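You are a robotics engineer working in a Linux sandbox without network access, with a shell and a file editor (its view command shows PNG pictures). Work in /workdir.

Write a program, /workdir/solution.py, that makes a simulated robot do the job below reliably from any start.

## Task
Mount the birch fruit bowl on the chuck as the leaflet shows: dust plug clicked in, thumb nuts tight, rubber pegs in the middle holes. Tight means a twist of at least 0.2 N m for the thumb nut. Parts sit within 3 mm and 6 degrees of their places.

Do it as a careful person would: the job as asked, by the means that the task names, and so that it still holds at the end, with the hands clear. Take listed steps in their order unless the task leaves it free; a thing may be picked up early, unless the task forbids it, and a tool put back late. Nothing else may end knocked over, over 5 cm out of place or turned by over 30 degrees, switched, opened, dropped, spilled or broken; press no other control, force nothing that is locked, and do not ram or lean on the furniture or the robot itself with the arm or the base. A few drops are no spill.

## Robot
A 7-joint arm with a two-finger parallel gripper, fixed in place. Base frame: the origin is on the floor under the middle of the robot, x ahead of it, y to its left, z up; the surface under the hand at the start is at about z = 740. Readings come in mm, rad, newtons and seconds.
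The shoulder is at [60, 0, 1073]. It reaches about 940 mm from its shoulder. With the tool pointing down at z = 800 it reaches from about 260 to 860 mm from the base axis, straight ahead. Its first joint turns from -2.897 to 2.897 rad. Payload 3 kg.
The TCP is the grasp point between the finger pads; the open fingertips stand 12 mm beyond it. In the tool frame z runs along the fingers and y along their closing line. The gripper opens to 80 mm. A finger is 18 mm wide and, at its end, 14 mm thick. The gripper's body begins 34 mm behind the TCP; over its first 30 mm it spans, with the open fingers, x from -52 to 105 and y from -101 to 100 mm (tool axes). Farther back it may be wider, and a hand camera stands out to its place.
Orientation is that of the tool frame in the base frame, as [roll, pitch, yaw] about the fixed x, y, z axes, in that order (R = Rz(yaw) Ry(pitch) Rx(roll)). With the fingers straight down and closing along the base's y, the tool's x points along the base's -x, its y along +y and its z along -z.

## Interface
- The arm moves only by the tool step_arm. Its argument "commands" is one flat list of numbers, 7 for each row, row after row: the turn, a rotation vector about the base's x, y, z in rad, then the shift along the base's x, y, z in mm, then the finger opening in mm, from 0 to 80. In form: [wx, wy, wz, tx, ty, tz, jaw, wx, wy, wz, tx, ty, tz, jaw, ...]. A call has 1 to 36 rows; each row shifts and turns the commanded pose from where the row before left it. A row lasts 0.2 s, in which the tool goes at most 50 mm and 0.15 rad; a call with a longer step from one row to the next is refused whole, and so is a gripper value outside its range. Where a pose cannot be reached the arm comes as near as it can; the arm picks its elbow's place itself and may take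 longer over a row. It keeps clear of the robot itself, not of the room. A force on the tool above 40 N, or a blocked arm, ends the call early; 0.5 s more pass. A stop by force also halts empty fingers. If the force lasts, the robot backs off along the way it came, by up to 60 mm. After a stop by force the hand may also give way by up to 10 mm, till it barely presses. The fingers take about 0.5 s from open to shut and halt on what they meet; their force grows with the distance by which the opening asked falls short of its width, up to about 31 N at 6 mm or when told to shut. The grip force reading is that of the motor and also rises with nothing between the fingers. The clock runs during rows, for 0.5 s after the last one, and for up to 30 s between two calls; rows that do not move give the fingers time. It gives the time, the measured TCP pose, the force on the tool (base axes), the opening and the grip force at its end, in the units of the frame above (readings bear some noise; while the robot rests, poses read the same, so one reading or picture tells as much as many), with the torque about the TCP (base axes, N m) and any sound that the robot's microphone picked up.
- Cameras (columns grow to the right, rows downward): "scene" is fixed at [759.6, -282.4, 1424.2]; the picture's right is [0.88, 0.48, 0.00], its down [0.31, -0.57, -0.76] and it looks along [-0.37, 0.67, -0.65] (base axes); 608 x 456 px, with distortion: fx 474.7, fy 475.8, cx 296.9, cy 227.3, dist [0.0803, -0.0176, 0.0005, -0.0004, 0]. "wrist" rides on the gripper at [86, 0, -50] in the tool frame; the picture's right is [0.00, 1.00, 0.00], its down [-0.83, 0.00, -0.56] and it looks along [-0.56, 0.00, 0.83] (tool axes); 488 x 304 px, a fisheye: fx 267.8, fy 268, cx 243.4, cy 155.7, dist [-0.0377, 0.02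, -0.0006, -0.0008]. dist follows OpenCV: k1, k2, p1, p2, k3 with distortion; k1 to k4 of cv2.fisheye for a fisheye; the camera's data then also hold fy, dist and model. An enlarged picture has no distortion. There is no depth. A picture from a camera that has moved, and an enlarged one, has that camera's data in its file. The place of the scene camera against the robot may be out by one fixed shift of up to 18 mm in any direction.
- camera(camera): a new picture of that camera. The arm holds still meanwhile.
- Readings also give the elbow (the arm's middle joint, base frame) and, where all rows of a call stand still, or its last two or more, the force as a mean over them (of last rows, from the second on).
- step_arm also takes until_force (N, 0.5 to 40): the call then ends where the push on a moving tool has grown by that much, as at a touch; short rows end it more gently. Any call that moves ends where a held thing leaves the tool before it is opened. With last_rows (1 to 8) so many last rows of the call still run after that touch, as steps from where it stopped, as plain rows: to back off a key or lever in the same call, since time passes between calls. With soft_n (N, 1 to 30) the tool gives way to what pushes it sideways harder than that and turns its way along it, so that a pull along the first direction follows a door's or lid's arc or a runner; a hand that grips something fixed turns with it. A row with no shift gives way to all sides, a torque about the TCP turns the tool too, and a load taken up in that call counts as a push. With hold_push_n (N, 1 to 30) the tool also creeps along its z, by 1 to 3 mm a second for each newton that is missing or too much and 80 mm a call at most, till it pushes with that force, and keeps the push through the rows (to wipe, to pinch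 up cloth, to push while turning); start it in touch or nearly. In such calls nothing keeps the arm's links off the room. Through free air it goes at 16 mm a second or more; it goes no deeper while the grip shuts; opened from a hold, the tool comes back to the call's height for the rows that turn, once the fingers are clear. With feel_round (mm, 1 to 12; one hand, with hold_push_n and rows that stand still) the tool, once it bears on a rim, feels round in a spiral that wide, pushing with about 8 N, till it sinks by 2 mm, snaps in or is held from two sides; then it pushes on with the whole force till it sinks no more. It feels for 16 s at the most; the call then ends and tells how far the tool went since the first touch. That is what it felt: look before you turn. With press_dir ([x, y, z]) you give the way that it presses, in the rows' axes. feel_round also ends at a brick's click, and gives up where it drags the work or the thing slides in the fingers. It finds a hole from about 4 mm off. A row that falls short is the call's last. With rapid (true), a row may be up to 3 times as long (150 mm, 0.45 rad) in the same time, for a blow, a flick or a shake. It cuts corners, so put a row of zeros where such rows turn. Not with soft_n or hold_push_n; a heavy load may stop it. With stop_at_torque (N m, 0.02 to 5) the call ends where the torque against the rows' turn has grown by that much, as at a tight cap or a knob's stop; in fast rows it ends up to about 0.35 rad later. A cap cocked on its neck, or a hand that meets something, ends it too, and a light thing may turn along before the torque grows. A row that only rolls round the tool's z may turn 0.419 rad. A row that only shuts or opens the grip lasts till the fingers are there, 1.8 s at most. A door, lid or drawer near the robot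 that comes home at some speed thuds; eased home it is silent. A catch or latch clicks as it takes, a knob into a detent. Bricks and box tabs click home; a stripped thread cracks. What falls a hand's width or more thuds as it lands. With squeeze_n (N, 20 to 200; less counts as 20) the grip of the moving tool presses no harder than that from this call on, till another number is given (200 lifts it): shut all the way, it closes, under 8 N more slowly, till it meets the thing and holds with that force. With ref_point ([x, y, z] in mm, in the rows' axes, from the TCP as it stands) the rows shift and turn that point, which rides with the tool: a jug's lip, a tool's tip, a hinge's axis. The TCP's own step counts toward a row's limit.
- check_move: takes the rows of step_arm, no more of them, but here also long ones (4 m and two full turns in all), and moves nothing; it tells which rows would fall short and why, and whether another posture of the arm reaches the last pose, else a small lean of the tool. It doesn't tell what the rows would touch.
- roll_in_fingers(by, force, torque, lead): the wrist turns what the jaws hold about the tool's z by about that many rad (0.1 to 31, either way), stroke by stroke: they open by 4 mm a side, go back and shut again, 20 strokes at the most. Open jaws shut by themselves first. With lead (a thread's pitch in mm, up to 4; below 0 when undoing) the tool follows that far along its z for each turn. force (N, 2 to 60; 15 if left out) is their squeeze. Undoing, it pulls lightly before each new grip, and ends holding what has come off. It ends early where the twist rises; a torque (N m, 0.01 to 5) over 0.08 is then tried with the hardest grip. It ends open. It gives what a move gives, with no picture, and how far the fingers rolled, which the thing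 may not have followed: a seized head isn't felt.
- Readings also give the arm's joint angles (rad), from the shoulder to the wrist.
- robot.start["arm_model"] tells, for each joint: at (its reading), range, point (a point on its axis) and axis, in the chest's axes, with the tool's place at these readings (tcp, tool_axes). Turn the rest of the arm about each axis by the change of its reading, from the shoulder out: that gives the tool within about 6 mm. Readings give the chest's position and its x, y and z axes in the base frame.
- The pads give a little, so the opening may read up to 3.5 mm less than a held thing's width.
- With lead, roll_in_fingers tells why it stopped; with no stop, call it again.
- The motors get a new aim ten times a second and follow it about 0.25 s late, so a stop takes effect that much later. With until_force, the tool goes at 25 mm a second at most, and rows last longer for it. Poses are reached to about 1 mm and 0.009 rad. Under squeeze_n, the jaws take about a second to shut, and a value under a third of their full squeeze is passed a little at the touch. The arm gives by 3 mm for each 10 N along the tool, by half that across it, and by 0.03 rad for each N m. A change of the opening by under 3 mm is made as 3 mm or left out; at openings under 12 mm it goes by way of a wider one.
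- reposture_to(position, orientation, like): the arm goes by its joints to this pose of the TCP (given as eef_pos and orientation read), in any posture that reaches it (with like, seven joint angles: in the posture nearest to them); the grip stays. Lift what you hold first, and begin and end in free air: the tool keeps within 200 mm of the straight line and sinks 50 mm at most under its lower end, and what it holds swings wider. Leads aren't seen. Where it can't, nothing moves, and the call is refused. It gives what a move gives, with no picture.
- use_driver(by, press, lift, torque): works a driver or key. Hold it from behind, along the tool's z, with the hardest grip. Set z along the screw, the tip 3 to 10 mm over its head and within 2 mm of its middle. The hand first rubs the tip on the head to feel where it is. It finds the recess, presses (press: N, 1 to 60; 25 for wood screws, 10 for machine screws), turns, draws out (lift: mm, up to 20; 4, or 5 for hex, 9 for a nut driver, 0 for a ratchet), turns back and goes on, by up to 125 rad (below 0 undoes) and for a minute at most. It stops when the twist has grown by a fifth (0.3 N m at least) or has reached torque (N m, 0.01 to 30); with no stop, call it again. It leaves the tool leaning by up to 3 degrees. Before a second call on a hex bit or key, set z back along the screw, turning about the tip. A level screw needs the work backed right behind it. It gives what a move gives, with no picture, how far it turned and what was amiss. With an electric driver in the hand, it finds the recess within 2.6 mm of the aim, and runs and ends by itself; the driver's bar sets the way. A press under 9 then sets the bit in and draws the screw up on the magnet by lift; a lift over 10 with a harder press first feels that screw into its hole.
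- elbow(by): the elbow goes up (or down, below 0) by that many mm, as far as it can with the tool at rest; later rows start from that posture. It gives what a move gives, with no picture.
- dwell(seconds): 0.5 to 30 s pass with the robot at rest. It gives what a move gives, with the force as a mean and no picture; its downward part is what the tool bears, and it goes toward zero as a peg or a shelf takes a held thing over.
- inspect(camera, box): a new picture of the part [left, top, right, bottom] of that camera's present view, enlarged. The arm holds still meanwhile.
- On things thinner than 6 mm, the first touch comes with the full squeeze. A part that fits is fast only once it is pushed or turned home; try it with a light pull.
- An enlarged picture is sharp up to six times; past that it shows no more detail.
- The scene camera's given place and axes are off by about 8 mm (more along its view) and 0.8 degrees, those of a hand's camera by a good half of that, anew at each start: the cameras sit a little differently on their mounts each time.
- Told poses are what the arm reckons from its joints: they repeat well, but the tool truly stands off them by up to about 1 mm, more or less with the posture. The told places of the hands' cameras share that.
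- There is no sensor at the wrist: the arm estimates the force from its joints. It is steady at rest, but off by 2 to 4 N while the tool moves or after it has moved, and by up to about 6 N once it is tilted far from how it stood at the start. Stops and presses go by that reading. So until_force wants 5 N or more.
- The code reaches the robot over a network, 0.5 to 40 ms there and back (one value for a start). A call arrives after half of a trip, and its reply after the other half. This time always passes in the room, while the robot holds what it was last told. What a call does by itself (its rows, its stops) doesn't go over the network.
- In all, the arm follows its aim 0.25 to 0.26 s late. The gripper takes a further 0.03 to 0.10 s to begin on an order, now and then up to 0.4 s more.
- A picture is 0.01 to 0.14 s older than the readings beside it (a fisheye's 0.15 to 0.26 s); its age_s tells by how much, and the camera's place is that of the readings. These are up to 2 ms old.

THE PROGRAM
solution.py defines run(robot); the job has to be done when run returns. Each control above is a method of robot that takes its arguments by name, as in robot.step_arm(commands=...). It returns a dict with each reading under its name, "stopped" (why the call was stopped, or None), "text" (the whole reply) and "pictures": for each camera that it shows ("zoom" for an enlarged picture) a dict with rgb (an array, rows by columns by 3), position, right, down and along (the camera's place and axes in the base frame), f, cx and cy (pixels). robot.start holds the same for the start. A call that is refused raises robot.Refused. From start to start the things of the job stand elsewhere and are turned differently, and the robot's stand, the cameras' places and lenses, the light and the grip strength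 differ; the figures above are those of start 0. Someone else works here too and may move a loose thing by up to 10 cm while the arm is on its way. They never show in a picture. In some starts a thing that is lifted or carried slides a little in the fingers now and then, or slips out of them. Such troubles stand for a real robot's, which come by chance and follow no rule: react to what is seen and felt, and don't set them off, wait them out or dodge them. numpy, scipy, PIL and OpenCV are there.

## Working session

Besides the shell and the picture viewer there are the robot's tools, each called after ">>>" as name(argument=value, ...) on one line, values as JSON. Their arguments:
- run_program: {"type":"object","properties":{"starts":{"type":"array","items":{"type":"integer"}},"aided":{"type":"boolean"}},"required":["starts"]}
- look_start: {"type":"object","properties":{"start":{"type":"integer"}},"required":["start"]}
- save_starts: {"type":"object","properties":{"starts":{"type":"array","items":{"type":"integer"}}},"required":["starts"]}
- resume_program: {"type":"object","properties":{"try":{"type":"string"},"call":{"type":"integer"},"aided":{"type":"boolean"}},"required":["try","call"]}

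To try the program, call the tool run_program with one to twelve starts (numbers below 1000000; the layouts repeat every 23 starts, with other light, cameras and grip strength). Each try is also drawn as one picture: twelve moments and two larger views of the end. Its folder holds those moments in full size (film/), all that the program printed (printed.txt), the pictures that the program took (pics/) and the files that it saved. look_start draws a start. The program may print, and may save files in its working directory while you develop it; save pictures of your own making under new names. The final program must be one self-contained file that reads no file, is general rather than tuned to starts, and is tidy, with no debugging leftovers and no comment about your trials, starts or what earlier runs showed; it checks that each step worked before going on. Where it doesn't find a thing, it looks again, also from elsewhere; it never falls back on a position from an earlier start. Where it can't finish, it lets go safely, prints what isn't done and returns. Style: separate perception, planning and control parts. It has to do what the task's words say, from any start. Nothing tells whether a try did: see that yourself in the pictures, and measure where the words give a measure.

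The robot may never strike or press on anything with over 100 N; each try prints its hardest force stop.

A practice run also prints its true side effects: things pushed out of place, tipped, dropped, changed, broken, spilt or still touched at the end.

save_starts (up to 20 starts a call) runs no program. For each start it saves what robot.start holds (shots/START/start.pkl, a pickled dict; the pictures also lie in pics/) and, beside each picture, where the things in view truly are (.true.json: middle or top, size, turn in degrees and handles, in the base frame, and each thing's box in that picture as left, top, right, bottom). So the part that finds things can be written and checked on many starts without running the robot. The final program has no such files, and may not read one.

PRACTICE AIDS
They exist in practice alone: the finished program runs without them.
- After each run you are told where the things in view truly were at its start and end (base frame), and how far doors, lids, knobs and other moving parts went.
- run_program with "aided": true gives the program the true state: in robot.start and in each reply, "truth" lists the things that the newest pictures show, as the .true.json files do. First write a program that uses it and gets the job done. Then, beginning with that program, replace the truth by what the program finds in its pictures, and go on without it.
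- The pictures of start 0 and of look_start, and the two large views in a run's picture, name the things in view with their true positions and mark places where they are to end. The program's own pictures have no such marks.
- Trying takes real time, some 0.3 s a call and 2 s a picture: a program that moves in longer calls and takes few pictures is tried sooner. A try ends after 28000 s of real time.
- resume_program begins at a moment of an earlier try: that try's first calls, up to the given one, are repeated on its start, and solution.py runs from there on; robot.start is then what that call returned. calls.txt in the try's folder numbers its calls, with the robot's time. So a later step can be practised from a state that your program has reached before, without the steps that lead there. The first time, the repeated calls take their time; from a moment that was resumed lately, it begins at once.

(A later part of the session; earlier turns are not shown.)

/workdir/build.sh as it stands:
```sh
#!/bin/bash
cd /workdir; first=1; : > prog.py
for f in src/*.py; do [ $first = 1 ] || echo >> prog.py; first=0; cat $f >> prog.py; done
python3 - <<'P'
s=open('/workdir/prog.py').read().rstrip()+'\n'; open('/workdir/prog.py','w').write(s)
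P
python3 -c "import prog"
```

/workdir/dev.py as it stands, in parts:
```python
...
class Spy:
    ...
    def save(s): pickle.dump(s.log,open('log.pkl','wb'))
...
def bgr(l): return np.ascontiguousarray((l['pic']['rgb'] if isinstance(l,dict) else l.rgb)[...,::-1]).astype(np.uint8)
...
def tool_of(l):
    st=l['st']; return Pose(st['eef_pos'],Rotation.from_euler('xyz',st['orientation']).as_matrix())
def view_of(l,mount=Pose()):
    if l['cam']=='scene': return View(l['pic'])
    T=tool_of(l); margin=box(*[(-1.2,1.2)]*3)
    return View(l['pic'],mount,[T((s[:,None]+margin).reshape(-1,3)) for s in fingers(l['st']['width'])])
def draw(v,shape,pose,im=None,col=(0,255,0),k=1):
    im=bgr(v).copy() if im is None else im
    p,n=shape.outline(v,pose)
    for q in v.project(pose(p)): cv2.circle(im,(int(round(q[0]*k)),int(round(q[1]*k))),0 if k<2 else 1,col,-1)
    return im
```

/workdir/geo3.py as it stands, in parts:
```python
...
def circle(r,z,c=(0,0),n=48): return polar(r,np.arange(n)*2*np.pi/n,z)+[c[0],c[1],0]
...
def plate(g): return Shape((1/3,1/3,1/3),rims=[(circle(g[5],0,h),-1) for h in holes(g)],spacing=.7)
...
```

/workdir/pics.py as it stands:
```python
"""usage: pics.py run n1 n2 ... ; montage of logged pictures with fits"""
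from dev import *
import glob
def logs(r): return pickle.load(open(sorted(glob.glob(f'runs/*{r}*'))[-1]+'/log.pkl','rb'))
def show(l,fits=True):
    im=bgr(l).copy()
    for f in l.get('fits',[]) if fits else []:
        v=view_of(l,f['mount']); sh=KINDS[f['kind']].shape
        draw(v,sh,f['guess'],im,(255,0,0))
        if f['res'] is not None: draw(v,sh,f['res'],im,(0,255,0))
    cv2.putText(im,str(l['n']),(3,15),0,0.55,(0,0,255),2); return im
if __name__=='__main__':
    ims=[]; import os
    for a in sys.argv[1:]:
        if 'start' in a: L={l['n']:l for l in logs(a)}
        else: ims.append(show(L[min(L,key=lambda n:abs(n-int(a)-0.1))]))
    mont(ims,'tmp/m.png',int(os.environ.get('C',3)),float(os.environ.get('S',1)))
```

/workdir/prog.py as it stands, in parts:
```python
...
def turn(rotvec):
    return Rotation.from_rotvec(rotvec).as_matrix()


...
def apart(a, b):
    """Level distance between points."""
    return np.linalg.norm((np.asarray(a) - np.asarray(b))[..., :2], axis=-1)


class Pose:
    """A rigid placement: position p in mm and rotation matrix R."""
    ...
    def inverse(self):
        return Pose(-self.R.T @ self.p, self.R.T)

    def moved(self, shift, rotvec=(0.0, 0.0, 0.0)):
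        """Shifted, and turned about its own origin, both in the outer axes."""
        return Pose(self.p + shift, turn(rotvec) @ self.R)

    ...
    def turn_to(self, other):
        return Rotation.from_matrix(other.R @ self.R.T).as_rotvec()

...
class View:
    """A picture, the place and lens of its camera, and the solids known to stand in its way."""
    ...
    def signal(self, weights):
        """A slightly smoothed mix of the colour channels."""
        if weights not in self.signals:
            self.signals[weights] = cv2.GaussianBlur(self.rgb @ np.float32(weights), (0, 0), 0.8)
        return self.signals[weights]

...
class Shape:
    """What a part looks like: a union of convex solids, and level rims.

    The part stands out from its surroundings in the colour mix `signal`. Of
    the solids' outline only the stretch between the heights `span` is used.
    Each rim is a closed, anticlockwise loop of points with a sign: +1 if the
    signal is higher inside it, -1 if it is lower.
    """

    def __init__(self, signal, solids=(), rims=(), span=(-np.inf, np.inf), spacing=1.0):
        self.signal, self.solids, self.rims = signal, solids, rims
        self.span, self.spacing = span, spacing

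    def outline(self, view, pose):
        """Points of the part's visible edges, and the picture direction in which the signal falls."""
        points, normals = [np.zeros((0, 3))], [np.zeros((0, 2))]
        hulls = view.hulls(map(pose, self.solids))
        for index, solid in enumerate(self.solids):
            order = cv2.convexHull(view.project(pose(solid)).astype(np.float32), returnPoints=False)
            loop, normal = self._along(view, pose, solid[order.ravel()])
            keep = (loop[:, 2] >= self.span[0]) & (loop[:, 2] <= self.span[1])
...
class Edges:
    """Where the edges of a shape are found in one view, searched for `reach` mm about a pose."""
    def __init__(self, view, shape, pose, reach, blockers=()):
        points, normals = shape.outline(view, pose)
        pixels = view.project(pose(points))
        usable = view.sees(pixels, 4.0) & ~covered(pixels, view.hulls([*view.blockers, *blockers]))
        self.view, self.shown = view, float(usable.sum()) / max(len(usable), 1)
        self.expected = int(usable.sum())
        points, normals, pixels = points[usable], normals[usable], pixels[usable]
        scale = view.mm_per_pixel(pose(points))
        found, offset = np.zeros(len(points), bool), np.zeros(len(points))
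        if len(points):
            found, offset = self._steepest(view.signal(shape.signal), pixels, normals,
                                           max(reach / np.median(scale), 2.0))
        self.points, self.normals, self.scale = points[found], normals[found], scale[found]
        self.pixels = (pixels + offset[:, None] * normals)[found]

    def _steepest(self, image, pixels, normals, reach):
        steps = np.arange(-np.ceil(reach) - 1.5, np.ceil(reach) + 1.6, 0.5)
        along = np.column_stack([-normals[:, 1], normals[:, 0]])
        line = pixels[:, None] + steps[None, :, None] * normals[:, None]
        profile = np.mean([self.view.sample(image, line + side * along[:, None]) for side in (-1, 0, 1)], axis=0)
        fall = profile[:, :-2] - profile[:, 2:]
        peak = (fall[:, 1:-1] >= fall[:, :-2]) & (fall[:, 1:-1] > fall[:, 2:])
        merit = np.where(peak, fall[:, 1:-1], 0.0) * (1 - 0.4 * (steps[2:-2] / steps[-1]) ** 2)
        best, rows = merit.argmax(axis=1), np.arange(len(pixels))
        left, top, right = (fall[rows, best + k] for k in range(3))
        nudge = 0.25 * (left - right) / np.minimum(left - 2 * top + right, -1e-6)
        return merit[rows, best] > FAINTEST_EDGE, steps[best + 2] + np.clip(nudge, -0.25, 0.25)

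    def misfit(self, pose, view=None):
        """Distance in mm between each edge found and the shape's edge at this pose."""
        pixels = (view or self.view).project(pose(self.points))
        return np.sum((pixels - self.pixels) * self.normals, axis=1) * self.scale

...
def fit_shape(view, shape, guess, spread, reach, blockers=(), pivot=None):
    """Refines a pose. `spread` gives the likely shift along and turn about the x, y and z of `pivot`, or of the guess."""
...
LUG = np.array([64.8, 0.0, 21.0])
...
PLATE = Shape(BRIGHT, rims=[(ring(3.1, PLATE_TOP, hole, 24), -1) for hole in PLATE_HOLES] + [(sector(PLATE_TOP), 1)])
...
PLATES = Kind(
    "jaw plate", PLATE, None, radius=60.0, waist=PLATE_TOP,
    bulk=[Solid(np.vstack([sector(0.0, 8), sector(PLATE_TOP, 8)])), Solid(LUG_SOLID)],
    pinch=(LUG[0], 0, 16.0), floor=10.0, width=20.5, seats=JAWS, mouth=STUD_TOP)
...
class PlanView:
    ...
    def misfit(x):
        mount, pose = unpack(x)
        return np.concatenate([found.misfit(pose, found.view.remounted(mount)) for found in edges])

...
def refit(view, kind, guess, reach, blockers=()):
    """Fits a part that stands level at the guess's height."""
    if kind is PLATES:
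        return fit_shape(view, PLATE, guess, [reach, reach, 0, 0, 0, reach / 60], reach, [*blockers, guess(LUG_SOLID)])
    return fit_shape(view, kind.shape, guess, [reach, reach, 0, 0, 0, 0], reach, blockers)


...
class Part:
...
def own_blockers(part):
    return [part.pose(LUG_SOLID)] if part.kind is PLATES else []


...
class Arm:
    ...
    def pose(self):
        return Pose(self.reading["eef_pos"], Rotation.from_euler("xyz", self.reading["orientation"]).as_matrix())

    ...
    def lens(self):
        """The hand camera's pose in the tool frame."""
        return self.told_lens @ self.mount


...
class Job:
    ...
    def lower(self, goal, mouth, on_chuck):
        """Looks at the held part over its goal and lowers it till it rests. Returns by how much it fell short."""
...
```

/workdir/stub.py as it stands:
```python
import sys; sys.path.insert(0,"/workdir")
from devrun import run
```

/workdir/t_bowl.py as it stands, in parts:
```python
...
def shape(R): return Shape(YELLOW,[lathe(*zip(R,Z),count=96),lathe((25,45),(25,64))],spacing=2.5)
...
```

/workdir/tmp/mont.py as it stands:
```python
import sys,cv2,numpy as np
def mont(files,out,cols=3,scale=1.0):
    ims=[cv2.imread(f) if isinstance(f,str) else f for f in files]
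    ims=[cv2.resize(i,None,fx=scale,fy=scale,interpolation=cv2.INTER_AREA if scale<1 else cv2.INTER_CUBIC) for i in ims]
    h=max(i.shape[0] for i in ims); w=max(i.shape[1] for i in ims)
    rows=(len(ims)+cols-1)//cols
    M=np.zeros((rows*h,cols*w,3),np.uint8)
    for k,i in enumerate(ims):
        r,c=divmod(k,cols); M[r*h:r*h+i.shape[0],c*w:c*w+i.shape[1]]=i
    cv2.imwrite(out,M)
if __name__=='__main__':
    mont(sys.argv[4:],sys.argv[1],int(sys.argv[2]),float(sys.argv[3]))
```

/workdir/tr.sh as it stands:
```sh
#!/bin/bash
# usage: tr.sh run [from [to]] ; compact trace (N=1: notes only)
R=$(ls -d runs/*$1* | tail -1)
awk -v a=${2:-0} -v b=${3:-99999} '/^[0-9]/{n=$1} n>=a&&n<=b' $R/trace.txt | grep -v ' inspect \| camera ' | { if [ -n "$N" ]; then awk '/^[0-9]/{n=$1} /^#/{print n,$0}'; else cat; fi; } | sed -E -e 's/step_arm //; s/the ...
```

>>> resume_program(try="024_start56", call=468, aided=true)

```text
start 56: the program ran to its end; ended at 935 s after 25 calls; force stops 0; side effects: none; picture: runs/027_start56/film.png
truly, at the start (base frame, mm): jaw plate middle [385.0, 49.0, 750.0], turned 83.0 degrees; jaw plate middle [598.0, 72.0, 750.0], turned 81.0 degrees; jaw plate middle [704.0, 335.0, 750.0], turned -59.0 degrees; jaw plate middle [384.0, 235.0, 750.0], turned -7.0 degrees; rubber peg middle [445.0, -465.0, 761.0], turned -90.0 degrees; rubber peg middle [445.0, -511.0, 761.0], turned -90.0 degrees; rubber peg middle [495.0, -465.0, 761.0], turned -90.0 degrees; rubber peg middle [495.0, -511.0, 761.0], turned -90.0 degrees; rubber peg middle [545.0, -465.0, 761.0], turned -90.0 degrees; rubber peg middle [545.0, -511.0, 761.0], turned -90.0 degrees; rubber peg middle [595.0, -465.0, 761.0], turned -90.0 degrees; rubber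 peg middle [595.0, -511.0, 761.0], turned -90.0 degrees; birch fruit bowl middle [586.0, -305.0, 772.0], turned -83.0 degrees; dust plug middle [350.0, -201.0, 753.0], turned -174.0 degrees; thumb nut middle [419.0, -101.0, 752.0], turned -60.0 degrees; thumb nut middle [375.0, -258.0, 752.0], turned -103.0 degrees
truly, at the end (base frame, mm): jaw plate middle [570.0, -30.0, 832.0], turned 46.0 degrees; jaw plate middle [570.0, -130.0, 832.0], turned -45.0 degrees; jaw plate middle [470.0, -30.0, 832.0], turned 135.0 degrees; jaw plate middle [470.0, -130.0, 832.0], turned -135.0 degrees; rubber peg middle [424.0, -41.0, 836.0], turned -68.0 degrees; rubber peg middle [480.0, 15.0, 836.0], turned 0.0 degrees; rubber peg middle [424.0, -119.0, 836.0], turned -68.0 degrees; rubber peg middle [480.0, -176.0, 836.0], turned -45.0 degrees; rubber peg middle [559.0, 15.0, 836.0], turned -105.0 degrees; rubber peg middle [560.0, -176.0, 836.0], turned -46.0 degrees; rubber peg middle [616.0, -40.0, 836.0], turned -20.0 degrees; rubber peg middle [616.0, -119.0, 836.0], turned -49.0 degrees; birch fruit bowl middle [520.0, -82.0, 862.0], turned -151.0 degrees; chuck leaflet middle [847.0, -120.0, 873.0], turned -94.0 degrees
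start [521.2, -80.4, 928.3] [1.3, -1.0, -1.3] [('bowl', [521, -81, 896], 0)]
a [522.6, -79.3, 909.3] [1.8, -2.3, 0.5] [('bowl', [522, -79, 877], 0)]
d [522.4, -79.5, 906.7] [-0.7, -3.0, 3.3] [('bowl', [522, -79, 874], 1)]
d [521.3, -80.3, 903.9] [-4.3, -6.3, 8.3] [('bowl', [522, -80, 872], 4)]
d [521.5, -80.5, 902.7] [-8.3, -4.5, 14.0] [('bowl', [523, -80, 871], 5)]
d [521.8, -80.4, 902.3] [-7.5, -3.6, 22.9] [('bowl', [523, -80, 871], 5)]
open [521.6, -80.4, 903.1] [1.8, -1.6, 1.8] [('bowl', [520, -82, 862], 0)]
up [522.7, -79.0, 948.1] [0.8, -2.1, -1.4] [('bowl', [520, -82, 862], 0)]
```

```bash
cd /workdir && cat > t_lag.py <<'E'
from pics import *
for r in ('024_start57','024_start50','024_start56'):
    L=logs(r); l0=L[0]; lens=tool_of(l0).inverse()@View(l0['pic']).told
    d=[(round(float(np.linalg.norm(View(l['pic']).told.p-tool_of(l)(lens.p))),1),l['n'],round(l['st']['joint angles'][2],2),l['pic'].get('age_s')) for l in L if l['cam']=='wrist']
    print(r,sorted(d)[::-1][:6],np.median([x[0] for x in d]),d[-1] if r[-2:]!='57' else [x for x in d if x[1] in(476,481)])
print(L[5]['pic'].keys())
L=logs('024_start57')
for l in L:
    if l['n'] in (476,481): print(l['st']['joint angles'],l['st']['orientation'])
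E
python3 t_lag.py; awk '/^[0-9]/{n=$1} n>=474&&n<=483' runs/024_start57/trace.txt | grep step_arm | cut -c1-190
```

```text
024_start57 [(2.1, 37, 0.26, 0.214), (1.9, 245, 2.34, 0.206), (1.8, 655, 2.63, 0.216), (1.8, 355, 2.37, 0.221), (1.8, 190, 2.41, 0.215), (1.8, 41, 0.26, 0.207)] 1.1 [(1.5, 476, 2.39, 0.222), (1.3, 481, 2.31, 0.211)]
024_start50 [(1.3, 262, 0.25, 0.193), (1.3, 209, -0.06, 0.204), (1.2, 314, 0.27, 0.182), (1.1, 367, 0.46, 0.197), (1.1, 40, -0.1, 0.205), (1.0, 128, 0.21, 0.206)] 0.4 (0.4, 481, 0.05, 0.185)
024_start56 [(1.5, 255, 0.41, 0.243), (1.5, 118, 0.28, 0.248), (1.4, 203, 0.11, 0.249), (1.3, 360, 0.2, 0.23), (1.3, 85, 0.23, 0.219), (1.3, 46, -0.5, 0.223)] 0.6499999999999999 (0.7, 474, -0.07, 0.238)
dict_keys(['position', 'right', 'down', 'along', 'f', 'cx', 'cy', 'fy', 'dist', 'model', 'age_s', 'rgb'])
[-1.389, -0.178, 2.393, 2.351, 0.316, 0.532, -0.553] [-3.137, 0.152, -1.831]
[-1.314, -0.106, 2.306, 2.374, 0.209, 0.555, -0.511] [-3.121, 0.152, -1.799]
474 step_arm 12r d=[-199.4, 125.3, 110.4] j=0  -> t 943.9 [352.7, 452.6, 929.4] [-3.134, 0.147, -1.831] F [0.7, -2.1, -1.9] T [0.22, 0.21, -0.01] w 48.9 42.8 q7 -0.66 
477 step_arm 4r d=[0.7, 0.0, -10.9] j=0  -> t 946.6 [353.1, 452.3, 919.0] [-3.124, 0.146, -1.801] F [-0.1, -1.4, -1.3] T [0.12, 0.09, 0.01] w 48.9 43.0 q7 -0.6 
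478 step_arm 8r d=[0.5, -0.5, -24.2] j=0 {'until_force': 8.0} -> t 948.7 [354.5, 451.7, 896.3] [-3.129, 0.148, -1.801] F [-1.2, -3.3, 3.1] T [0.45, 0.53, 0.14] w 48.9 43.2 q7 -0.681 
479 step_arm 2r d=[0.0, 0.0, 0.0] j=59  -> t 949.9 [354.5, 451.6, 894.2] [-3.129, 0.148, -1.801] F [0.5, -1.8, 0.6] T [0.28, 0.16, 0.04] w 58.9 0.0 q7 -0.686 ['mean force: [0.19, -2.01, 0.86
480 step_arm 4r d=[-2.5, -7.7, 54.4] j=59  -> t 951.2 [352.4, 443.4, 947.9] [-3.121, 0.152, -1.799] F [0.3, -0.1, -0.3] T [0.02, 0.25, 0.09] w 58.9 0.2 q7 -0.511 
482 step_arm 9r d=[-15.5, -14.0, 17.2] j=80  -> t 953.6 [335.7, 430.0, 965.6] [-3.136, -0.3, -2.143] F [0.4, 1.1, 0.9] T [-0.17, 0.19, 0.1] w 80.0 0.0 q7 -0.14 ['mean force: [0.11, 0.87, 0.9
```

```bash
cd /workdir && cat > t_lag.py <<'E'
from pics import *
for r in ('024_start57','024_start50','024_start56'):
    L=logs(r)
    for model in ('fisheye',None):
        d=np.array([tool_of(l).inverse()(View(l['pic']).told.p) for l in L if l['cam']=='wrist' and (l['pic'].get('model')=='fisheye')==(model=='fisheye')])
        print(r,model,len(d),d[0],np.median(d,0),d.std(0))
L=logs('024_start57')
for l in L[40:60]: print(l['n'],tool_of(l).inverse()(View(l['pic']).told.p),end='; ')
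print(L[50]['pic']['position'],L[50]['pic']['along'])
E
python3 t_lag.py
```

```text
024_start57 fisheye 90 [ 86.8    0.88 -50.73] [ 85.91   0.64 -50.99] [0.37 0.29 0.18]
024_start57 None 78 [ 85.83   0.78 -50.94] [ 85.8    0.56 -50.84] [0.56 0.51 0.25]
024_start50 fisheye 10 [ 86.1    0.52 -50.83] [ 86.31   0.58 -50.54] [0.29 0.13 0.24]
024_start50 None 85 [ 86.05   0.7  -50.91] [ 86.12   0.43 -50.77] [0.35 0.37 0.14]
024_start56 fisheye 10 [ 85.7   -0.37 -50.4 ] [ 85.94  -0.14 -50.86] [0.24 0.27 0.21]
024_start56 None 76 [ 85.84  -0.29 -50.31] [ 85.78  -0.1  -50.77] [0.44 0.32 0.19]
129 [ 87.03  -0.41 -50.48]; 134 [ 86.93  -0.34 -50.54]; 137 [ 85.99   0.49 -50.76]; 143 [ 85.62   0.78 -51.23]; 149 [ 85.56   0.56 -50.57]; 190 [ 86.54  -0.94 -50.76]; 193 [ 85.31   0.21 -50.87]; 199 [ 85.53   0.18 -50.97]; 204 [ 85.42   0.74 -50.56]; 245 [ 86.61  -1.05 -50.61]; 248 [ 85.94   0.91 -50.93]; 254 [ 85.66   0.68 -50.7 ]; 259 [ 85.57   0.71 -51.3 ]; 300 [ 86.61  -0.5  -51.2 ]; 303 [ 86.05   1.03 -50.8 ]; 309 [ 85.89   0.86 -50.8 ]; 314 [ 85.9    0.89 -50.89]; 355 [ 86.31  -0.79 -51.  ]; 358 [ 86.61   1.1  -51.1 ]; 364 [ 85.68   0.65 -50.68]; [380.4 102.3 872.5] [ 0.4   0.39 -0.83]
```

```bash
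cd /workdir && W=170 ./tr.sh 024_start48 105 133 | grep -v '^# NEXT'; for s in 48 50 56; do echo == $s; n=$(grep -m1 'stops so far' runs/024_start$s/trace.txt | cut -d' ' -f1); W=260 ./tr.sh 024_start$s $((n-1)) $n; done; echo; W=200 ./tr.sh 024_start48 248 250;  W=200 ./tr.sh 024_start57 114 117
```

```text
105 2r d=[0.0,0.0,0.0] j=30 -> t 210.0 [451.6,488.1,845.2] F [0.7,0.5,2.4] w 29.8 0.1 
106 4r d=[-16.6,0.1,52.4] j=30 -> t 211.3 [435.3,488.0,896.9] F [0.7,0.7,2.9] w 29.8 0.0 
# PLACED jaw plate [(0.93,0.96),(0.93,0.96),(0.93,0.96)] [0.35 0.67 0.21] 3
108 12r d=[-111.3,243.3,-79.3] j=36 -> t 221.5 [324.0,731.2,818.3] F [1.1,1.5,2.0] w 36.9 0.1 
# SIGHT jaw plate True [330.16 738.16 755.98] [(1.0,0.84)]
# PLAN c7 pitch 0.15 w 2.8 -> 0.5 out 0 goal [388. 487. 822.]
110 3r d=[5.6,6.3,-55.1] j=36 {'until_force': 8.0} -> t 224.8 [328.8,737.8,762.4] F [0.4,2.7,3.4] w 36.9 0.0 
111 2r d=[0.0,0.0,0.0] j=0 -> t 225.9 [328.8,737.8,762.6] F [0.4,2.2,2.7] w 21.9 29.0 
112 3r d=[0.8,-0.3,12.6] j=0 -> t 227.1 [330.2,737.6,775.4] F [2.4,1.3,-0.7] w 21.9 28.9 
113 24r d=[58.0,-184.2,106.2] j=0 -> t 232.4 [387.5,553.6,881.9] F [1.6,1.3,1.5] w 21.9 28.7 
# HELD jaw plate [(0.75,0.63),(0.75,0.63)] [ 2.72 -0.24 -0.7 ] [ 2. -1. -1.]
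# CHUCK [(0.97,0.47)] [ 0.26 -0.33 -0.16] 1
115 4r d=[0.7,2.1,-12.6] j=0 -> t 233.8 [388.3,555.9,868.6] F [2.0,1.4,0.4] w 21.9 28.8 
116 8r d=[-0.1,-0.2,-26.8] j=0 {'until_force': 8.0} -> t 235.6 [388.9,555.7,853.7] F [0.3,2.6,1.7] w 21.9 29.5 ["stopped in row 6: FORCE"]
117 3r d=[0.0,0.0,0.0] j=0 {'hold_push_n': 10,'feel_round': 3,'press_dir': [0,0,-1]} -> t 242.1 [388.8,554.9,845.9] F [1.6,1.4,2.4] w 21.9 28.7 ['mean force: [1.14,1.75,8
# LOWER short 2.6
118 4r d=[0.0,0.0,33.0] j=0 -> t 243.4 [388.5,554.8,878.9] F [0.8,2.6,-0.5] w 21.9 28.8 
119 5r d=[-0.5,1.2,1.6] j=0 -> t 245.0 [388.1,556.0,880.2] F [1.0,2.0,-0.1] w 21.9 28.9 
# HELD jaw plate [(0.37,0.64),(0.66,0.63)] [ 0.4 -0.38 -1.31] [-5. 99. 2.]
# CHUCK [(0.98,0.46)] [ 0.3 -0.13 0.01] 0
121 4r d=[-0.2,-0.3,-11.7] j=0 -> t 246.4 [387.9,556.2,869.4] F [0.4,2.6,0.0] w 21.9 29.1 
122 9r d=[-0.0,-0.5,-28.4] j=0 {'until_force': 8.0} -> t 247.6 [388.0,555.6,865.5] F [1.0,1.2,-0.7] w 21.9 28.6 ["stopped in row 4: FORCE"]
123 3r d=[0.0,0.0,0.0] j=0 {'hold_push_n': 10,'feel_round': 3,'press_dir': [0,0,-1]} -> t 254.6 [388.6,554.2,845.2] F [0.0,1.7,2.5] w 21.9 28.7 ['mean force: [1.78,-0.01,
# LOWER short 2.7
124 4r d=[0.0,0.0,33.0] j=0 -> t 255.9 [388.5,553.7,878.0] F [1.0,2.0,-1.6] w 21.9 28.6 
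125 5r d=[-0.9,2.1,1.5] j=0 -> t 257.5 [387.9,556.8,879.8] F [1.0,-0.7,-1.0] w 21.9 28.5 
# HELD jaw plate [(0.39,0.63),(0.64,0.65)] [ 0.58 -0.13 -0.64] [ 1. 73. -0.]
# CHUCK [(0.97,0.45)] [ 0.15 -0.52 -0.51] 0
127 4r d=[-0.3,-1.3,-12.2] j=0 -> t 258.9 [387.4,555.3,867.9] F [1.1,1.5,-0.9] w 21.9 29.3 
128 8r d=[0.2,0.2,-27.8] j=0 {'until_force': 8.0} -> t 260.1 [387.8,555.6,864.3] F [0.6,1.9,-0.1] w 21.9 28.8 ["stopped in row 4: FORCE"]
129 3r d=[0.0,0.0,0.0] j=0 {'hold_push_n': 10,'feel_round': 3,'press_dir': [0,0,-1]} -> t 267.3 [389.0,553.7,845.5] F [-0.4,1.4,-1.2] w 21.9 29.0 ['mean force: [0.84,-0.3
# LOWER short 3.9
130 4r d=[0.0,0.0,33.0] j=0 -> t 268.6 [389.1,554.3,878.6] F [0.3,1.1,-3.2] w 21.9 28.6 
# PRINT jaw plate: the jaw plate does not go into its place
131 14r d=[-153.1,95.7,-104.5] j=0 -> t 272.2 [236.2,649.7,774.0] F [1.0,0.5,0.0] w 21.9 29.2 
# HELD jaw plate [(0.35,0.64),(0.99,0.66)] [-1.98 0.35 1.7 ] [ 3. 81. 2.]
133 3r d=[-2.2,-1.3,-9.1] j=0 -> t 273.4 [234.2,649.1,765.0] F [0.0,1.7,0.6] w 21.9 28.4 
== 48
# SIGHT thumb nut True [403.59 219.6 760.48] [(0.92,1.0)]
# PLAN c1 pitch 0.00 w 0.2 -> 0.6 out 0 goal [426. 487. 836.]
249 3r d=[4.2,-6.5,-54.5] j=41 {'until_force': 8.0} -> t 542.5 [402.8,218.8,777.6] F [0.2,1.2,3.2] w 40.5 0.1 ['stops so far: 1,the hardest at 40 N','stopped in row 2: the force on the tool passed its limit at 40 N (the readings are from after the stop); the c
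== 50
75 3r d=[-0.1,-1.5,-55.4] j=36 {'until_force': 8.0} -> t 152.0 [413.2,56.2,761.0] F [-0.1,0.9,-0.1] w 36.8 0.0 
76 2r d=[0.0,0.0,0.0] j=0 -> t 152.8 [413.3,56.6,760.8] F [-0.5,0.8,0.5] w 26.0 0.0 ['mean force: [-1.14,0.62,2.91]','stops so far: 1,the hardest at 40 N','stopped in row 1: the force on the tool passed its limit at 40 N (the readings are from after the stop);
== 56
60 15r d=[-0.0,-0.8,-20.3] j=0 {'until_force': 20.0} -> t 108.7 [521.1,-79.2,849.4] F [1.1,-0.8,0.6] w 0.0 24.1 ["stopped in row 10: FORCE"]
61 15r d=[-0.7,-0.7,-20.8] j=0 {'until_force': 33.0} -> t 110.9 [520.4,-79.7,845.1] F [1.9,-2.4,0.1] w 0.0 0.0 ['heard: snap','stops so far: 1,the hardest at 40 N','stopped in row 9: the force on the tool passed its limit at 40 N (the readings are from after t

# SIGHT thumb nut True [403.59 219.6 760.48] [(0.92,1.0)]
# PLAN c1 pitch 0.00 w 0.2 -> 0.6 out 0 goal [426. 487. 836.]
249 3r d=[4.2,-6.5,-54.5] j=41 {'until_force': 8.0} -> t 542.5 [402.8,218.8,777.6] F [0.2,1.2,3.2] w 40.5 0.1 ['stops so far: 1,the hardest at 40 N','stopped in row 2: the force on the tool passed its
250 4r d=[-0.1,-0.1,55.0] j=41 -> t 543.8 [403.0,218.7,831.9] F [-0.1,3.1,2.4] w 40.5 0.1 ['stops so far: 1,the hardest at 40 N']
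# PRINT thumb nut: the hand stopped short of the thumb nut
# NEXT thumb nut [404. 220. 760.] 
114 19r d=[-58.7,360.5,-94.2] j=36 -> t 248.2 [226.5,814.3,800.4] F [0.1,0.1,-0.8] w 36.8 0.1 
# SIGHT jaw plate True [200.01 851.43 755.48] [(0.68,0.77)]
# PLAN c52 pitch 0.75 w 3.9 -> 3.8 out 0 goal [353. 453. 821.]
116 36r d=[-20.7,28.8,-29.5] j=36 {'until_force': 8.0} -> t 250.3 [216.1,825.9,791.4] F [0.2,-2.0,-0.8] w 36.8 0.0 ['out of reach,approached as far as the arm can: row 4 (row 4: the arm is stretched; 
117 4r d=[30.5,-21.9,40.2] j=36 -> t 251.6 [247.3,804.6,832.2] F [-0.5,-0.3,-1.5] w 36.8 0.1 
# PRINT jaw plate: the hand stopped short of the jaw plate
# NEXT jaw plate [200. 851. 755.] 
```

```bash
cd /workdir && C=4 S=0.8 python3 pics.py 024_start48 114 120 126 132; W=200 ./tr.sh 024_start50 73 84
```

```text
73 13r d=[-68.1,376.9,-3.6] j=36 -> t 148.1 [412.7,58.1,816.8] F [-0.5,1.4,-0.3] w 36.8 0.0 
# SIGHT jaw plate True [412.57 56.6 755.38] [(1.0,0.92)]
# PLAN c43 pitch 0.00 w 0.6 -> -0.7 out 0 goal [569. -29. 821.]
75 3r d=[-0.1,-1.5,-55.4] j=36 {'until_force': 8.0} -> t 152.0 [413.2,56.2,761.0] F [-0.1,0.9,-0.1] w 36.8 0.0 
76 2r d=[0.0,0.0,0.0] j=0 -> t 152.8 [413.3,56.6,760.8] F [-0.5,0.8,0.5] w 26.0 0.0 ['mean force: [-1.14,0.62,2.91]','stops so far: 1,the hardest at 40 N','stopped in row 1: the force on the tool pass
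77 2r d=[0.0,0.0,0.0] j=36 -> t 153.8 [413.4,56.5,760.9] F [-0.3,0.9,0.5] w 36.8 0.0 ['mean force: [-0.27,0.82,0.47]','stops so far: 1,the hardest at 40 N']
78 4r d=[0.2,0.1,55.0] j=36 -> t 155.1 [412.9,56.6,816.2] F [0.0,0.5,0.0] w 36.8 0.0 ['stops so far: 1,the hardest at 40 N']
# PRINT jaw plate: the fingers did not shut on the jaw plate
# NEXT jaw plate [413. 57. 755.] 
79 5r d=[-0.3,0.0,0.2] j=36 -> t 165.5 [413.0,56.6,816.1] F [0.0,0.6,0.0] w 36.8 0.1 ['mean force: [-0.01,0.59,0.05]','stops so far: 1,the hardest at 40 N']
# SIGHT jaw plate False [412.57 56.6 755.38] [(0.09,0.95)]
# PRINT jaw plate: the jaw plate is no longer where it was seen
81 13r d=[-22.3,-3.4,148.0] j=80 -> t 168.7 [390.4,53.0,964.1] F [-0.1,-1.3,-0.2] w 80.0 0.1 ['mean force: [-0.19,-1.22,-0.22]','stops so far: 1,the hardest at 40 N']
# STOCK jaw plate [[657.0,156.0],[455.0,297.0],[721.0,327.0]]
83 13r d=[19.6,-18.4,0.0] j=80 -> t 173.1 [410.5,35.0,964.4] F [0.2,-0.7,-0.7] w 80.0 0.1 ['mean force: [0.15,-0.6,-0.85]','stops so far: 1,the hardest at 40 N']
# STOCK jaw plate [[657.0,156.0],[455.0,297.0],[721.0,327.0]]
```

View /workdir/tmp/m.png

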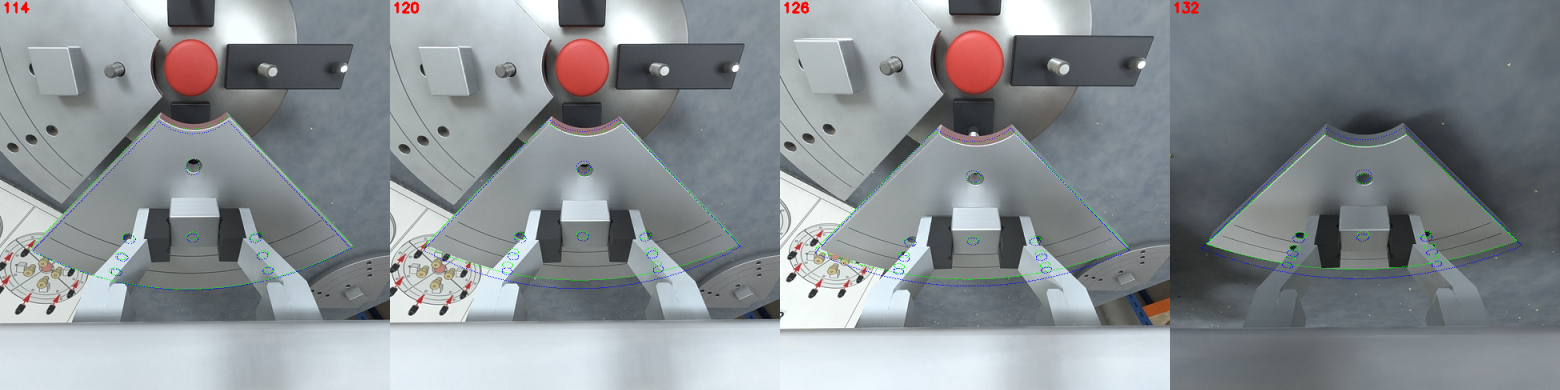

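```bash
cd /workdir
cat > solution.py <<'E'
import sys; sys.path.insert(0,"/workdir")
from dev import *
def run(robot):
    s=Spy(robot); Z=[0]*6
    def show(r): print(r['t'],r['width'],r['grip_force'],r['contact_force'],r['stopped'])
    r=s.camera(camera='wrist'); print([(t['centre'],t['yaw']) for t in r['truth'] if t['name']=='jaw plate'])
    show(s.step_arm(commands=sum([Z+[j] for j in (32,28,24,20,0,0)],[])))
    r=s.camera(camera='wrist'); print([(t['centre'],t['yaw']) for t in r['truth'] if t['name']=='jaw plate'])
    show(s.step_arm(commands=Z+[70]+Z+[70]))
    show(s.step_arm(commands=Z+[0],squeeze_n=100))
    show(s.step_arm(commands=Z+[70]+Z+[70]))
    show(s.step_arm(commands=Z+[0],squeeze_n=200))
    s.save()
E
```

```text
(no output)
```

>>> resume_program(try="024_start50", call=75, aided=true)

```text
start 50: the program ran to its end; ended at 159 s after 7 calls; force stops 0; side effects: jaw plate is still touched; picture: runs/028_start50/film.png
truly, at the start (base frame, mm): jaw plate middle [416.0, 62.0, 750.0], turned 61.0 degrees; jaw plate middle [659.0, 162.0, 750.0], turned 77.0 degrees; jaw plate middle [718.0, 334.0, 750.0], turned 111.0 degrees; jaw plate middle [462.0, 296.0, 750.0], turned -5.0 degrees; rubber peg middle [495.0, -415.0, 761.0], turned -90.0 degrees; rubber peg middle [495.0, -461.0, 761.0], turned -90.0 degrees; rubber peg middle [545.0, -415.0, 761.0], turned -90.0 degrees; rubber peg middle [545.0, -461.0, 761.0], turned -90.0 degrees; rubber peg middle [595.0, -415.0, 761.0], turned -90.0 degrees; rubber peg middle [595.0, -461.0, 761.0], turned -90.0 degrees; rubber peg middle [645.0, -415.0, 761.0], turned -90.0 degrees; rubber peg middle [645.0, -461.0, 761.0], turned -90.0 degrees; birch fruit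 bowl middle [609.0, -194.0, 772.0], turned -87.0 degrees; dust plug middle [404.0, -121.0, 753.0], turned -46.0 degrees; thumb nut middle [382.0, -173.0, 752.0], turned -90.0 degrees; thumb nut middle [474.0, -159.0, 752.0], turned -95.0 degrees
truly, at the end (base frame, mm): jaw plate middle [418.0, 60.0, 751.0], turned 41.0 degrees; jaw plate middle [659.0, 162.0, 750.0], turned 77.0 degrees; jaw plate middle [718.0, 334.0, 750.0], turned 111.0 degrees; jaw plate middle [462.0, 296.0, 750.0], turned -5.0 degrees; rubber peg middle [495.0, -415.0, 761.0], turned -90.0 degrees; rubber peg middle [495.0, -461.0, 761.0], turned -90.0 degrees; rubber peg middle [545.0, -415.0, 761.0], turned -90.0 degrees; rubber peg middle [545.0, -461.0, 761.0], turned -90.0 degrees; rubber peg middle [595.0, -415.0, 761.0], turned -90.0 degrees; rubber peg middle [595.0, -461.0, 761.0], turned -90.0 degrees; rubber peg middle [645.0, -415.0, 761.0], turned -90.0 degrees; rubber peg middle [645.0, -461.0, 761.0], turned -90.0 degrees; birch fruit bowl middle [609.0, -194.0, 772.0], turned -87.0 degrees; dust plug middle [570.0, -30.0, 820.0], turned -24.0 degrees; thumb nut middle [382.0, -173.0, 752.0], turned -90.0 degrees; thumb nut middle [490.0, -319.0, 752.0], turned -132.0 degrees
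[([416.0, 62.0, 750.0], 61.0), ([659.0, 162.0, 750.0], 77.0), ([718.0, 334.0, 750.0], 111.0), ([462.0, 296.0, 750.0], -5.0)]
154.4 21.6 41.2 [-0.5, 0.8, 1.0] None
[([418.0, 60.0, 751.0], 41.0), ([659.0, 162.0, 750.0], 77.0), ([718.0, 334.0, 750.0], 111.0), ([462.0, 296.0, 750.0], -5.0)]
155.5 70.4 0.0 [0.5, 1.0, 1.0] None
156.6 21.6 40.5 [-0.2, 0.6, 1.1] None
157.8 69.6 0.0 [0.1, 0.7, 0.9] None
158.8 21.6 41.6 [-0.2, 0.6, 0.9] None
```

```bash
cd /workdir && cp stub.py solution.py && python3 - <<'E'
s=open('src/30_view.py').read()
s=s.replace('''    signal is higher inside it, -1 if it is lower.
    """

    def __init__(self, signal, solids=(), rims=(), span=(-np.inf, np.inf), spacing=1.0):
        self.signal, self.solids, self.rims = signal, solids, rims
        self.span, self.spacing = span, spacing
''','''    signal is higher inside it, -1 if it is lower. An edge of the opposite
    sign, as shiny metal can show, counts with the weight `shine`.
    """

    def __init__(self, signal, solids=(), rims=(), span=(-np.inf, np.inf), spacing=1.0, shine=0.0):
        self.signal, self.solids, self.rims = signal, solids, rims
        self.span, self.spacing, self.shine = span, spacing, shine
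''')
s=s.replace('''            found, offset = self._steepest(view.signal(shape.signal), pixels, normals,
                                           max(reach / np.median(scale), 2.0))''','''            found, offset = self._steepest(shape, pixels, normals, max(reach / np.median(scale), 2.0))''')
s=s.replace('''    def _steepest(self, image, pixels, normals, reach):
''','''    def _steepest(self, shape, pixels, normals, reach):
        image = self.view.signal(shape.signal)
''')
s=s.replace('''        fall = profile[:, :-2] - profile[:, 2:]
''','''        fall = profile[:, :-2] - profile[:, 2:]
        fall = np.maximum(fall, -shape.shine * fall)
''')
open('src/30_view.py','w').write(s)
E
./build.sh; cat > t_shine.py <<'E'
from pics import *
import prog,multiprocessing as mp
def one(r):
    out=[]
    for l in logs(r):
        for f in l.get('fits',[]):
            if f['kind']!=1: continue
            v=view_of(l,f['mount']); row=[]
            for sh in (0,0.4,0.8):
                PLATE.shine=sh
                if f['what']=='sight':
                    g=f['guess'].moved([3,-3,0],[0,0,0.03]); a=refit(v,PLATES,g,9.0); b=refit(v,PLATES,f['guess'].moved([25,20,0],[0,0,0.3]),9.0)
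                    row+=[a.support,b.support if apart(b.pose.p,f['guess'].p)>5 else 0,apart(a.pose(LUG),f['guess'](LUG))]
                elif f['what']=='held':
                    p=Part(PLATES,f['guess']); T=tool_of(l)
                    a=fit_shape(v,PLATE,p.pose,[3.0,0.5,3.0,0.01,0.1,0.03],6.0,own_blockers(p),Pose(p.spot,T.R))
                    row+=[a.support,*(T.R.T@(a.pose(PLATES.pinch)-p.spot))[[0,2]]]
            if row: out.append((f['what'],r[-2:],l['n'],row))
    return out
if __name__=='__main__':
    R=sum(mp.Pool(8).map(one,[f'024_start{s}' for s in range(46,58)]),[])
    for w in ('sight','held'):
        A=np.array([x[3] for x in R if x[0]==w]); print(w,len(A))
        print(np.percentile(A,[0,5,25,50,75,95,100],axis=0))
        for x in sorted([x for x in R if x[0]==w],key=lambda x:x[3][0])[:7]: print(x[1],x[2],np.array(x[3]))
E
nproc; time python3 t_shine.py
```

```text
2
sight 61
[[0.08 0.03 0.   0.1  0.02 0.   0.1  0.04 0.  ]
 [0.49 0.03 0.   0.49 0.04 0.   0.51 0.04 0.  ]
 [0.86 0.05 0.   0.86 0.06 0.   0.86 0.07 0.  ]
 [0.98 0.08 0.   0.98 0.08 0.   0.99 0.09 0.  ]
 [1.   0.1  0.   1.   0.11 0.   1.   0.12 0.  ]
 [1.   0.14 0.31 1.   0.14 0.31 1.   0.16 0.3 ]
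 [1.   0.19 3.13 1.   0.2  3.07 1.   0.24 3.06]]
50 80 [0.08 0.05 3.13 0.1  0.05 1.61 0.1  0.06 1.83]
53 63 [0.35 0.1  1.97 0.35 0.1  1.97 0.35 0.09 1.96]
51 132 [0.48 0.03 3.07 0.48 0.04 3.07 0.47 0.05 3.06]
50 136 [0.49 0.13 0.31 0.49 0.14 0.31 0.51 0.16 0.3 ]
47 63 [0.55 0.07 0.   0.55 0.08 0.   0.55 0.13 0.  ]
51 140 [0.65 0.03 0.   0.65 0.02 0.   0.65 0.04 0.  ]
56 131 [0.66 0.09 0.   0.66 0.06 0.   0.67 0.07 0.01]
held 53
[[ 0.54 -1.98 -2.94  0.61 -1.98 -2.54  0.65 -1.98 -2.69]
 [ 0.59 -1.39 -2.23  0.68 -1.38 -1.87  0.69 -1.39 -1.34]
 [ 0.71 -0.43 -0.74  0.78 -0.32 -0.62  0.78 -0.32 -0.63]
 [ 0.79  0.19 -0.37  0.84  0.27 -0.41  0.86  0.19 -0.35]
 [ 0.86  0.71 -0.03  0.89  0.66 -0.08  0.91  0.66 -0.08]
 [ 0.92  2.27  0.95  0.95  2.22  0.93  0.96  2.03  0.92]
 [ 0.99  3.34  1.7   0.99  3.15  1.7   0.99  3.25  1.79]]
47 82 [ 0.54  3.34 -2.94  0.61  3.15 -2.54  0.66  3.25 -2.69]
49 97 [ 0.58  1.06 -2.36  0.68  0.77 -1.48  0.65  0.73 -1.39]
53 84 [ 0.58  0.65 -0.77  0.84  0.5  -0.58  0.78  0.29 -0.41]
48 144 [ 0.6   1.9  -2.61  0.67  1.66 -1.93  0.71  1.81 -2.47]
55 70 [ 0.63  0.74 -0.55  0.77  0.64 -0.42  0.76  0.46 -0.26]
48 126 [ 0.65  0.58 -0.65  0.71  0.57 -0.62  0.69  0.25 -0.76]
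48 120 [ 0.66  0.39 -1.28  0.71  0.27 -0.79  0.75  0.09 -0.1 ]
real	0m11.364s
user	0m19.219s
sys	0m1.311s
```

```bash
cd /workdir && cat > t_shine2.py <<'E'
from pics import *
PLATE.shine=0.4
for r,n in (('53',63),('51',132),('50',136),('47',63),('51',140),('56',131),('57',115)):
    l=[l for l in logs('024_start'+r) if l['n']==n][0]; f=l['fits'][0]; v=view_of(l,f['mount']); g=f['guess']
    a=refit(v,PLATES,g,9.0); o=[]
    for sp in ([4,4,4,0,0,0.05],[4,4,4,0.02,0.02,0.05]):
        b=fit_shape(v,PLATE,a.pose,sp,3.0,[g(LUG_SOLID)],Pose(g(LUG),g.R)); o+=[round(b.support,2),b.pose(LUG)-a.pose(LUG),round(b.pose.lean*1000)]
    print(r,n,round(a.support,2),*o,np.round(l['st']['joint angles'],1),np.round(l['st']['eef_pos']))
E
python3 t_shine2.py; grep -h MAP runs/024_start*/trace.txt | cut -c1-100
```

```text
53 63 0.35 0.98 [ 0.84  0.92 -1.84] 0 0.99 [ 0.77  1.01 -2.  ] 4 [ 0.9  1.   0.1  1.3 -0.2  0.6  0.2] [476. 685. 815.]
51 132 0.48 1.0 [ 0.3   0.15 -2.27] 0 1.0 [ 0.31  0.14 -2.16] 2 [ 1.2  1.   0.   1.2 -0.   1.   1. ] [283. 724. 816.]
50 136 0.49 1.0 [-0.55 -0.75 -2.34] 0 1.0 [-0.55 -0.73 -2.47] 7 [ 0.6  0.9 -0.2  1.3  0.2  0.9  1.6] [724. 325. 816.]
47 63 0.55 1.0 [ 0.15 -0.21 -1.13] 0 1.0 [ 0.16 -0.21 -1.12] 0 [ 1.   0.7  0.   1.7 -0.   0.7  1.7] [428. 572. 817.]
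51 140 0.65 0.99 [ 0.16  0.1  -1.  ] 0 1.0 [ 0.18  0.07 -0.9 ] 2 [ 1.2  1.   0.1  1.2 -0.1  1.   1. ] [281. 726. 818.]
56 131 0.66 1.0 [ 0.24  0.44 -1.38] 0 1.0 [ 0.28  0.46 -1.41] 2 [ 0.2  0.9  0.4  1.4 -0.4  0.9 -1.4] [702. 338. 815.]
57 115 0.68 1.0 [-0.42  0.65 -1.39] 0 1.0 [-0.54  0.68 -1.41] 4 [1.1 1.2 0.4 1.1 0.8 0.5 1.4] [226. 814. 800.]
# MAP mount [-1.58  1.34 -5.97] [-4.  5.  5.] chuck [423.46 452.35 821.33] -0.003 missing [0, 0, 0, 
# MAP mount [ 3.48 -2.26  7.4 ] [-4.  5.  0.] chuck [495.24 382.04 822.21] -0.0012 missing [0, 0, 0,
# MAP mount [-2.73  2.92 -5.82] [-8.  8.  5.] chuck [388.09 487.46 821.98] -0.0021 missing [0, 0, 0,
# MAP mount [ 1.94  0.02 -3.88] [-8. -3.  2.] chuck [424.3  452.02 820.54] -0.0025 missing [0, 0, 0,
# MAP mount [-3.52 -4.07 -1.24] [-7.  8.  4.] chuck [569.34 -29.35 821.38] 0.7819 missing [0, 0, 0, 
# MAP mount [-2.3   1.79 10.91] [-2. -2.  8.] chuck [423.81 381.23 822.09] -0.0021 missing [0, 0, 0,
# MAP mount [-2.51  2.47 -6.47] [-8.  7.  3.] chuck [519.29  21.48 821.95] 0.7863 missing [0, 0, 0, 
# MAP mount [ 3.17 -2.22  0.57] [-4. -5. -2.] chuck [530.22 487.1  820.88] -0.0008 missing [0, 0, 0,
# MAP mount [-0.46 -3.24  6.79] [-13.   2.   8.] chuck [459.36 418.78 821.94] -0.0008 missing [0, 0,
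# MAP mount [-4.89  1.83  0.62] [-1.  5.  8.] chuck [493.88 452.57 820.58] 0.0003 missing [0, 0, 0, 
# MAP mount [1.22 0.16 2.06] [ 2. -5. -5.] chuck [520.35 -79.91 820.81] 0.7836 missing [0, 0, 0, 0, 
# MAP mount [-1.98  1.96  1.79] [-7.  2. -4.] chuck [353.15 452.83 821.48] -0.0018 missing [0, 0, 0,
```

```bash
cd /workdir && cat > t_held.py <<'E'
from pics import *
PLATE.shine=0.4
ims=[]
for r,n in (('47',82),('49',97),('48',144),('48',114),('48',120),('48',126),('53',84),('55',70)):
    l=[l for l in logs('024_start'+r) if l['n']==n][0]; f=l['fits'][0]; v=view_of(l,f['mount']); g=f['guess']
    p=Part(PLATES,g); T=tool_of(l); piv=Pose(p.spot,T.R); res=[]
    for sl,sw in itertools.product((0,3),(0,0.08,-0.08,0.16)):
        g2=piv@Pose((0,0,sl),turn([0,sw,0]))@piv.inverse()@g
        a=fit_shape(v,PLATE,g2,[3.0,1,3.0,0.01,0.05,0.03],3.0,own_blockers(p),piv)
        res.append((round(a.support,2),*(T.R.T@(a.pose(PLATES.pinch)-p.spot)).round(1),round((T.R.T@g.turn_to(a.pose))[1]*1000),a))
    res.sort(key=lambda x:-x[0]); print(r,n,[tuple(map(float,x[:5])) for x in res[:3]])
    a=res[0][-1]; e=Edges(v,PLATE,a.pose,0.6,own_blockers(p)); im=bgr(v).copy()
    im=draw(v,PLATE,a.pose,im,(0,0,255))
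    for q in e.pixels[abs(e.misfit(a.pose))<0.35]: cv2.circle(im,tuple(map(int,q.round())),1,(0,255,0),-1)
    ims.append(im[90:400])
mont(ims[:6],'tmp/m.png',3,1)
E
python3 t_held.py
```

```text
47 82 [(0.65, 1.7, -1.5, -1.7, 7.0), (0.55, 2.2, -0.5, 1.7, -77.0), (0.53, 2.4, -1.4, -3.8, -11.0)]
49 97 [(0.74, -2.5, -1.3, 8.3, -10.0), (0.67, 0.8, -0.8, -1.5, -7.0), (0.67, 0.8, -0.8, -1.4, -8.0)]
48 144 [(0.67, 1.6, -1.0, -1.8, 6.0), (0.67, 1.6, -1.0, -1.9, 6.0), (0.67, 1.6, -0.9, -1.7, 4.0)]
48 114 [(0.8, 2.9, -0.2, -1.3, 8.0), (0.8, 2.6, -0.2, -0.2, -9.0), (0.8, 2.6, -0.2, -0.2, -8.0)]
48 120 [(0.76, 0.2, -0.4, -0.5, 93.0), (0.7, 0.3, -0.4, -0.9, 95.0), (0.67, 0.4, 0.5, 2.4, 21.0)]
48 126 [(0.71, 0.6, -0.1, -0.6, 72.0), (0.71, 0.6, -0.1, -0.6, 73.0), (0.7, 0.4, -0.1, -0.1, 67.0)]
53 84 [(0.84, 0.5, 0.2, -0.6, -5.0), (0.84, 0.5, 0.2, -0.6, -5.0), (0.59, 1.4, -0.7, -0.7, -10.0)]
55 70 [(0.77, 0.6, -0.0, -0.4, 2.0), (0.77, 0.6, -0.0, -0.4, 2.0), (0.76, 0.6, -0.0, -0.4, 2.0)]
```

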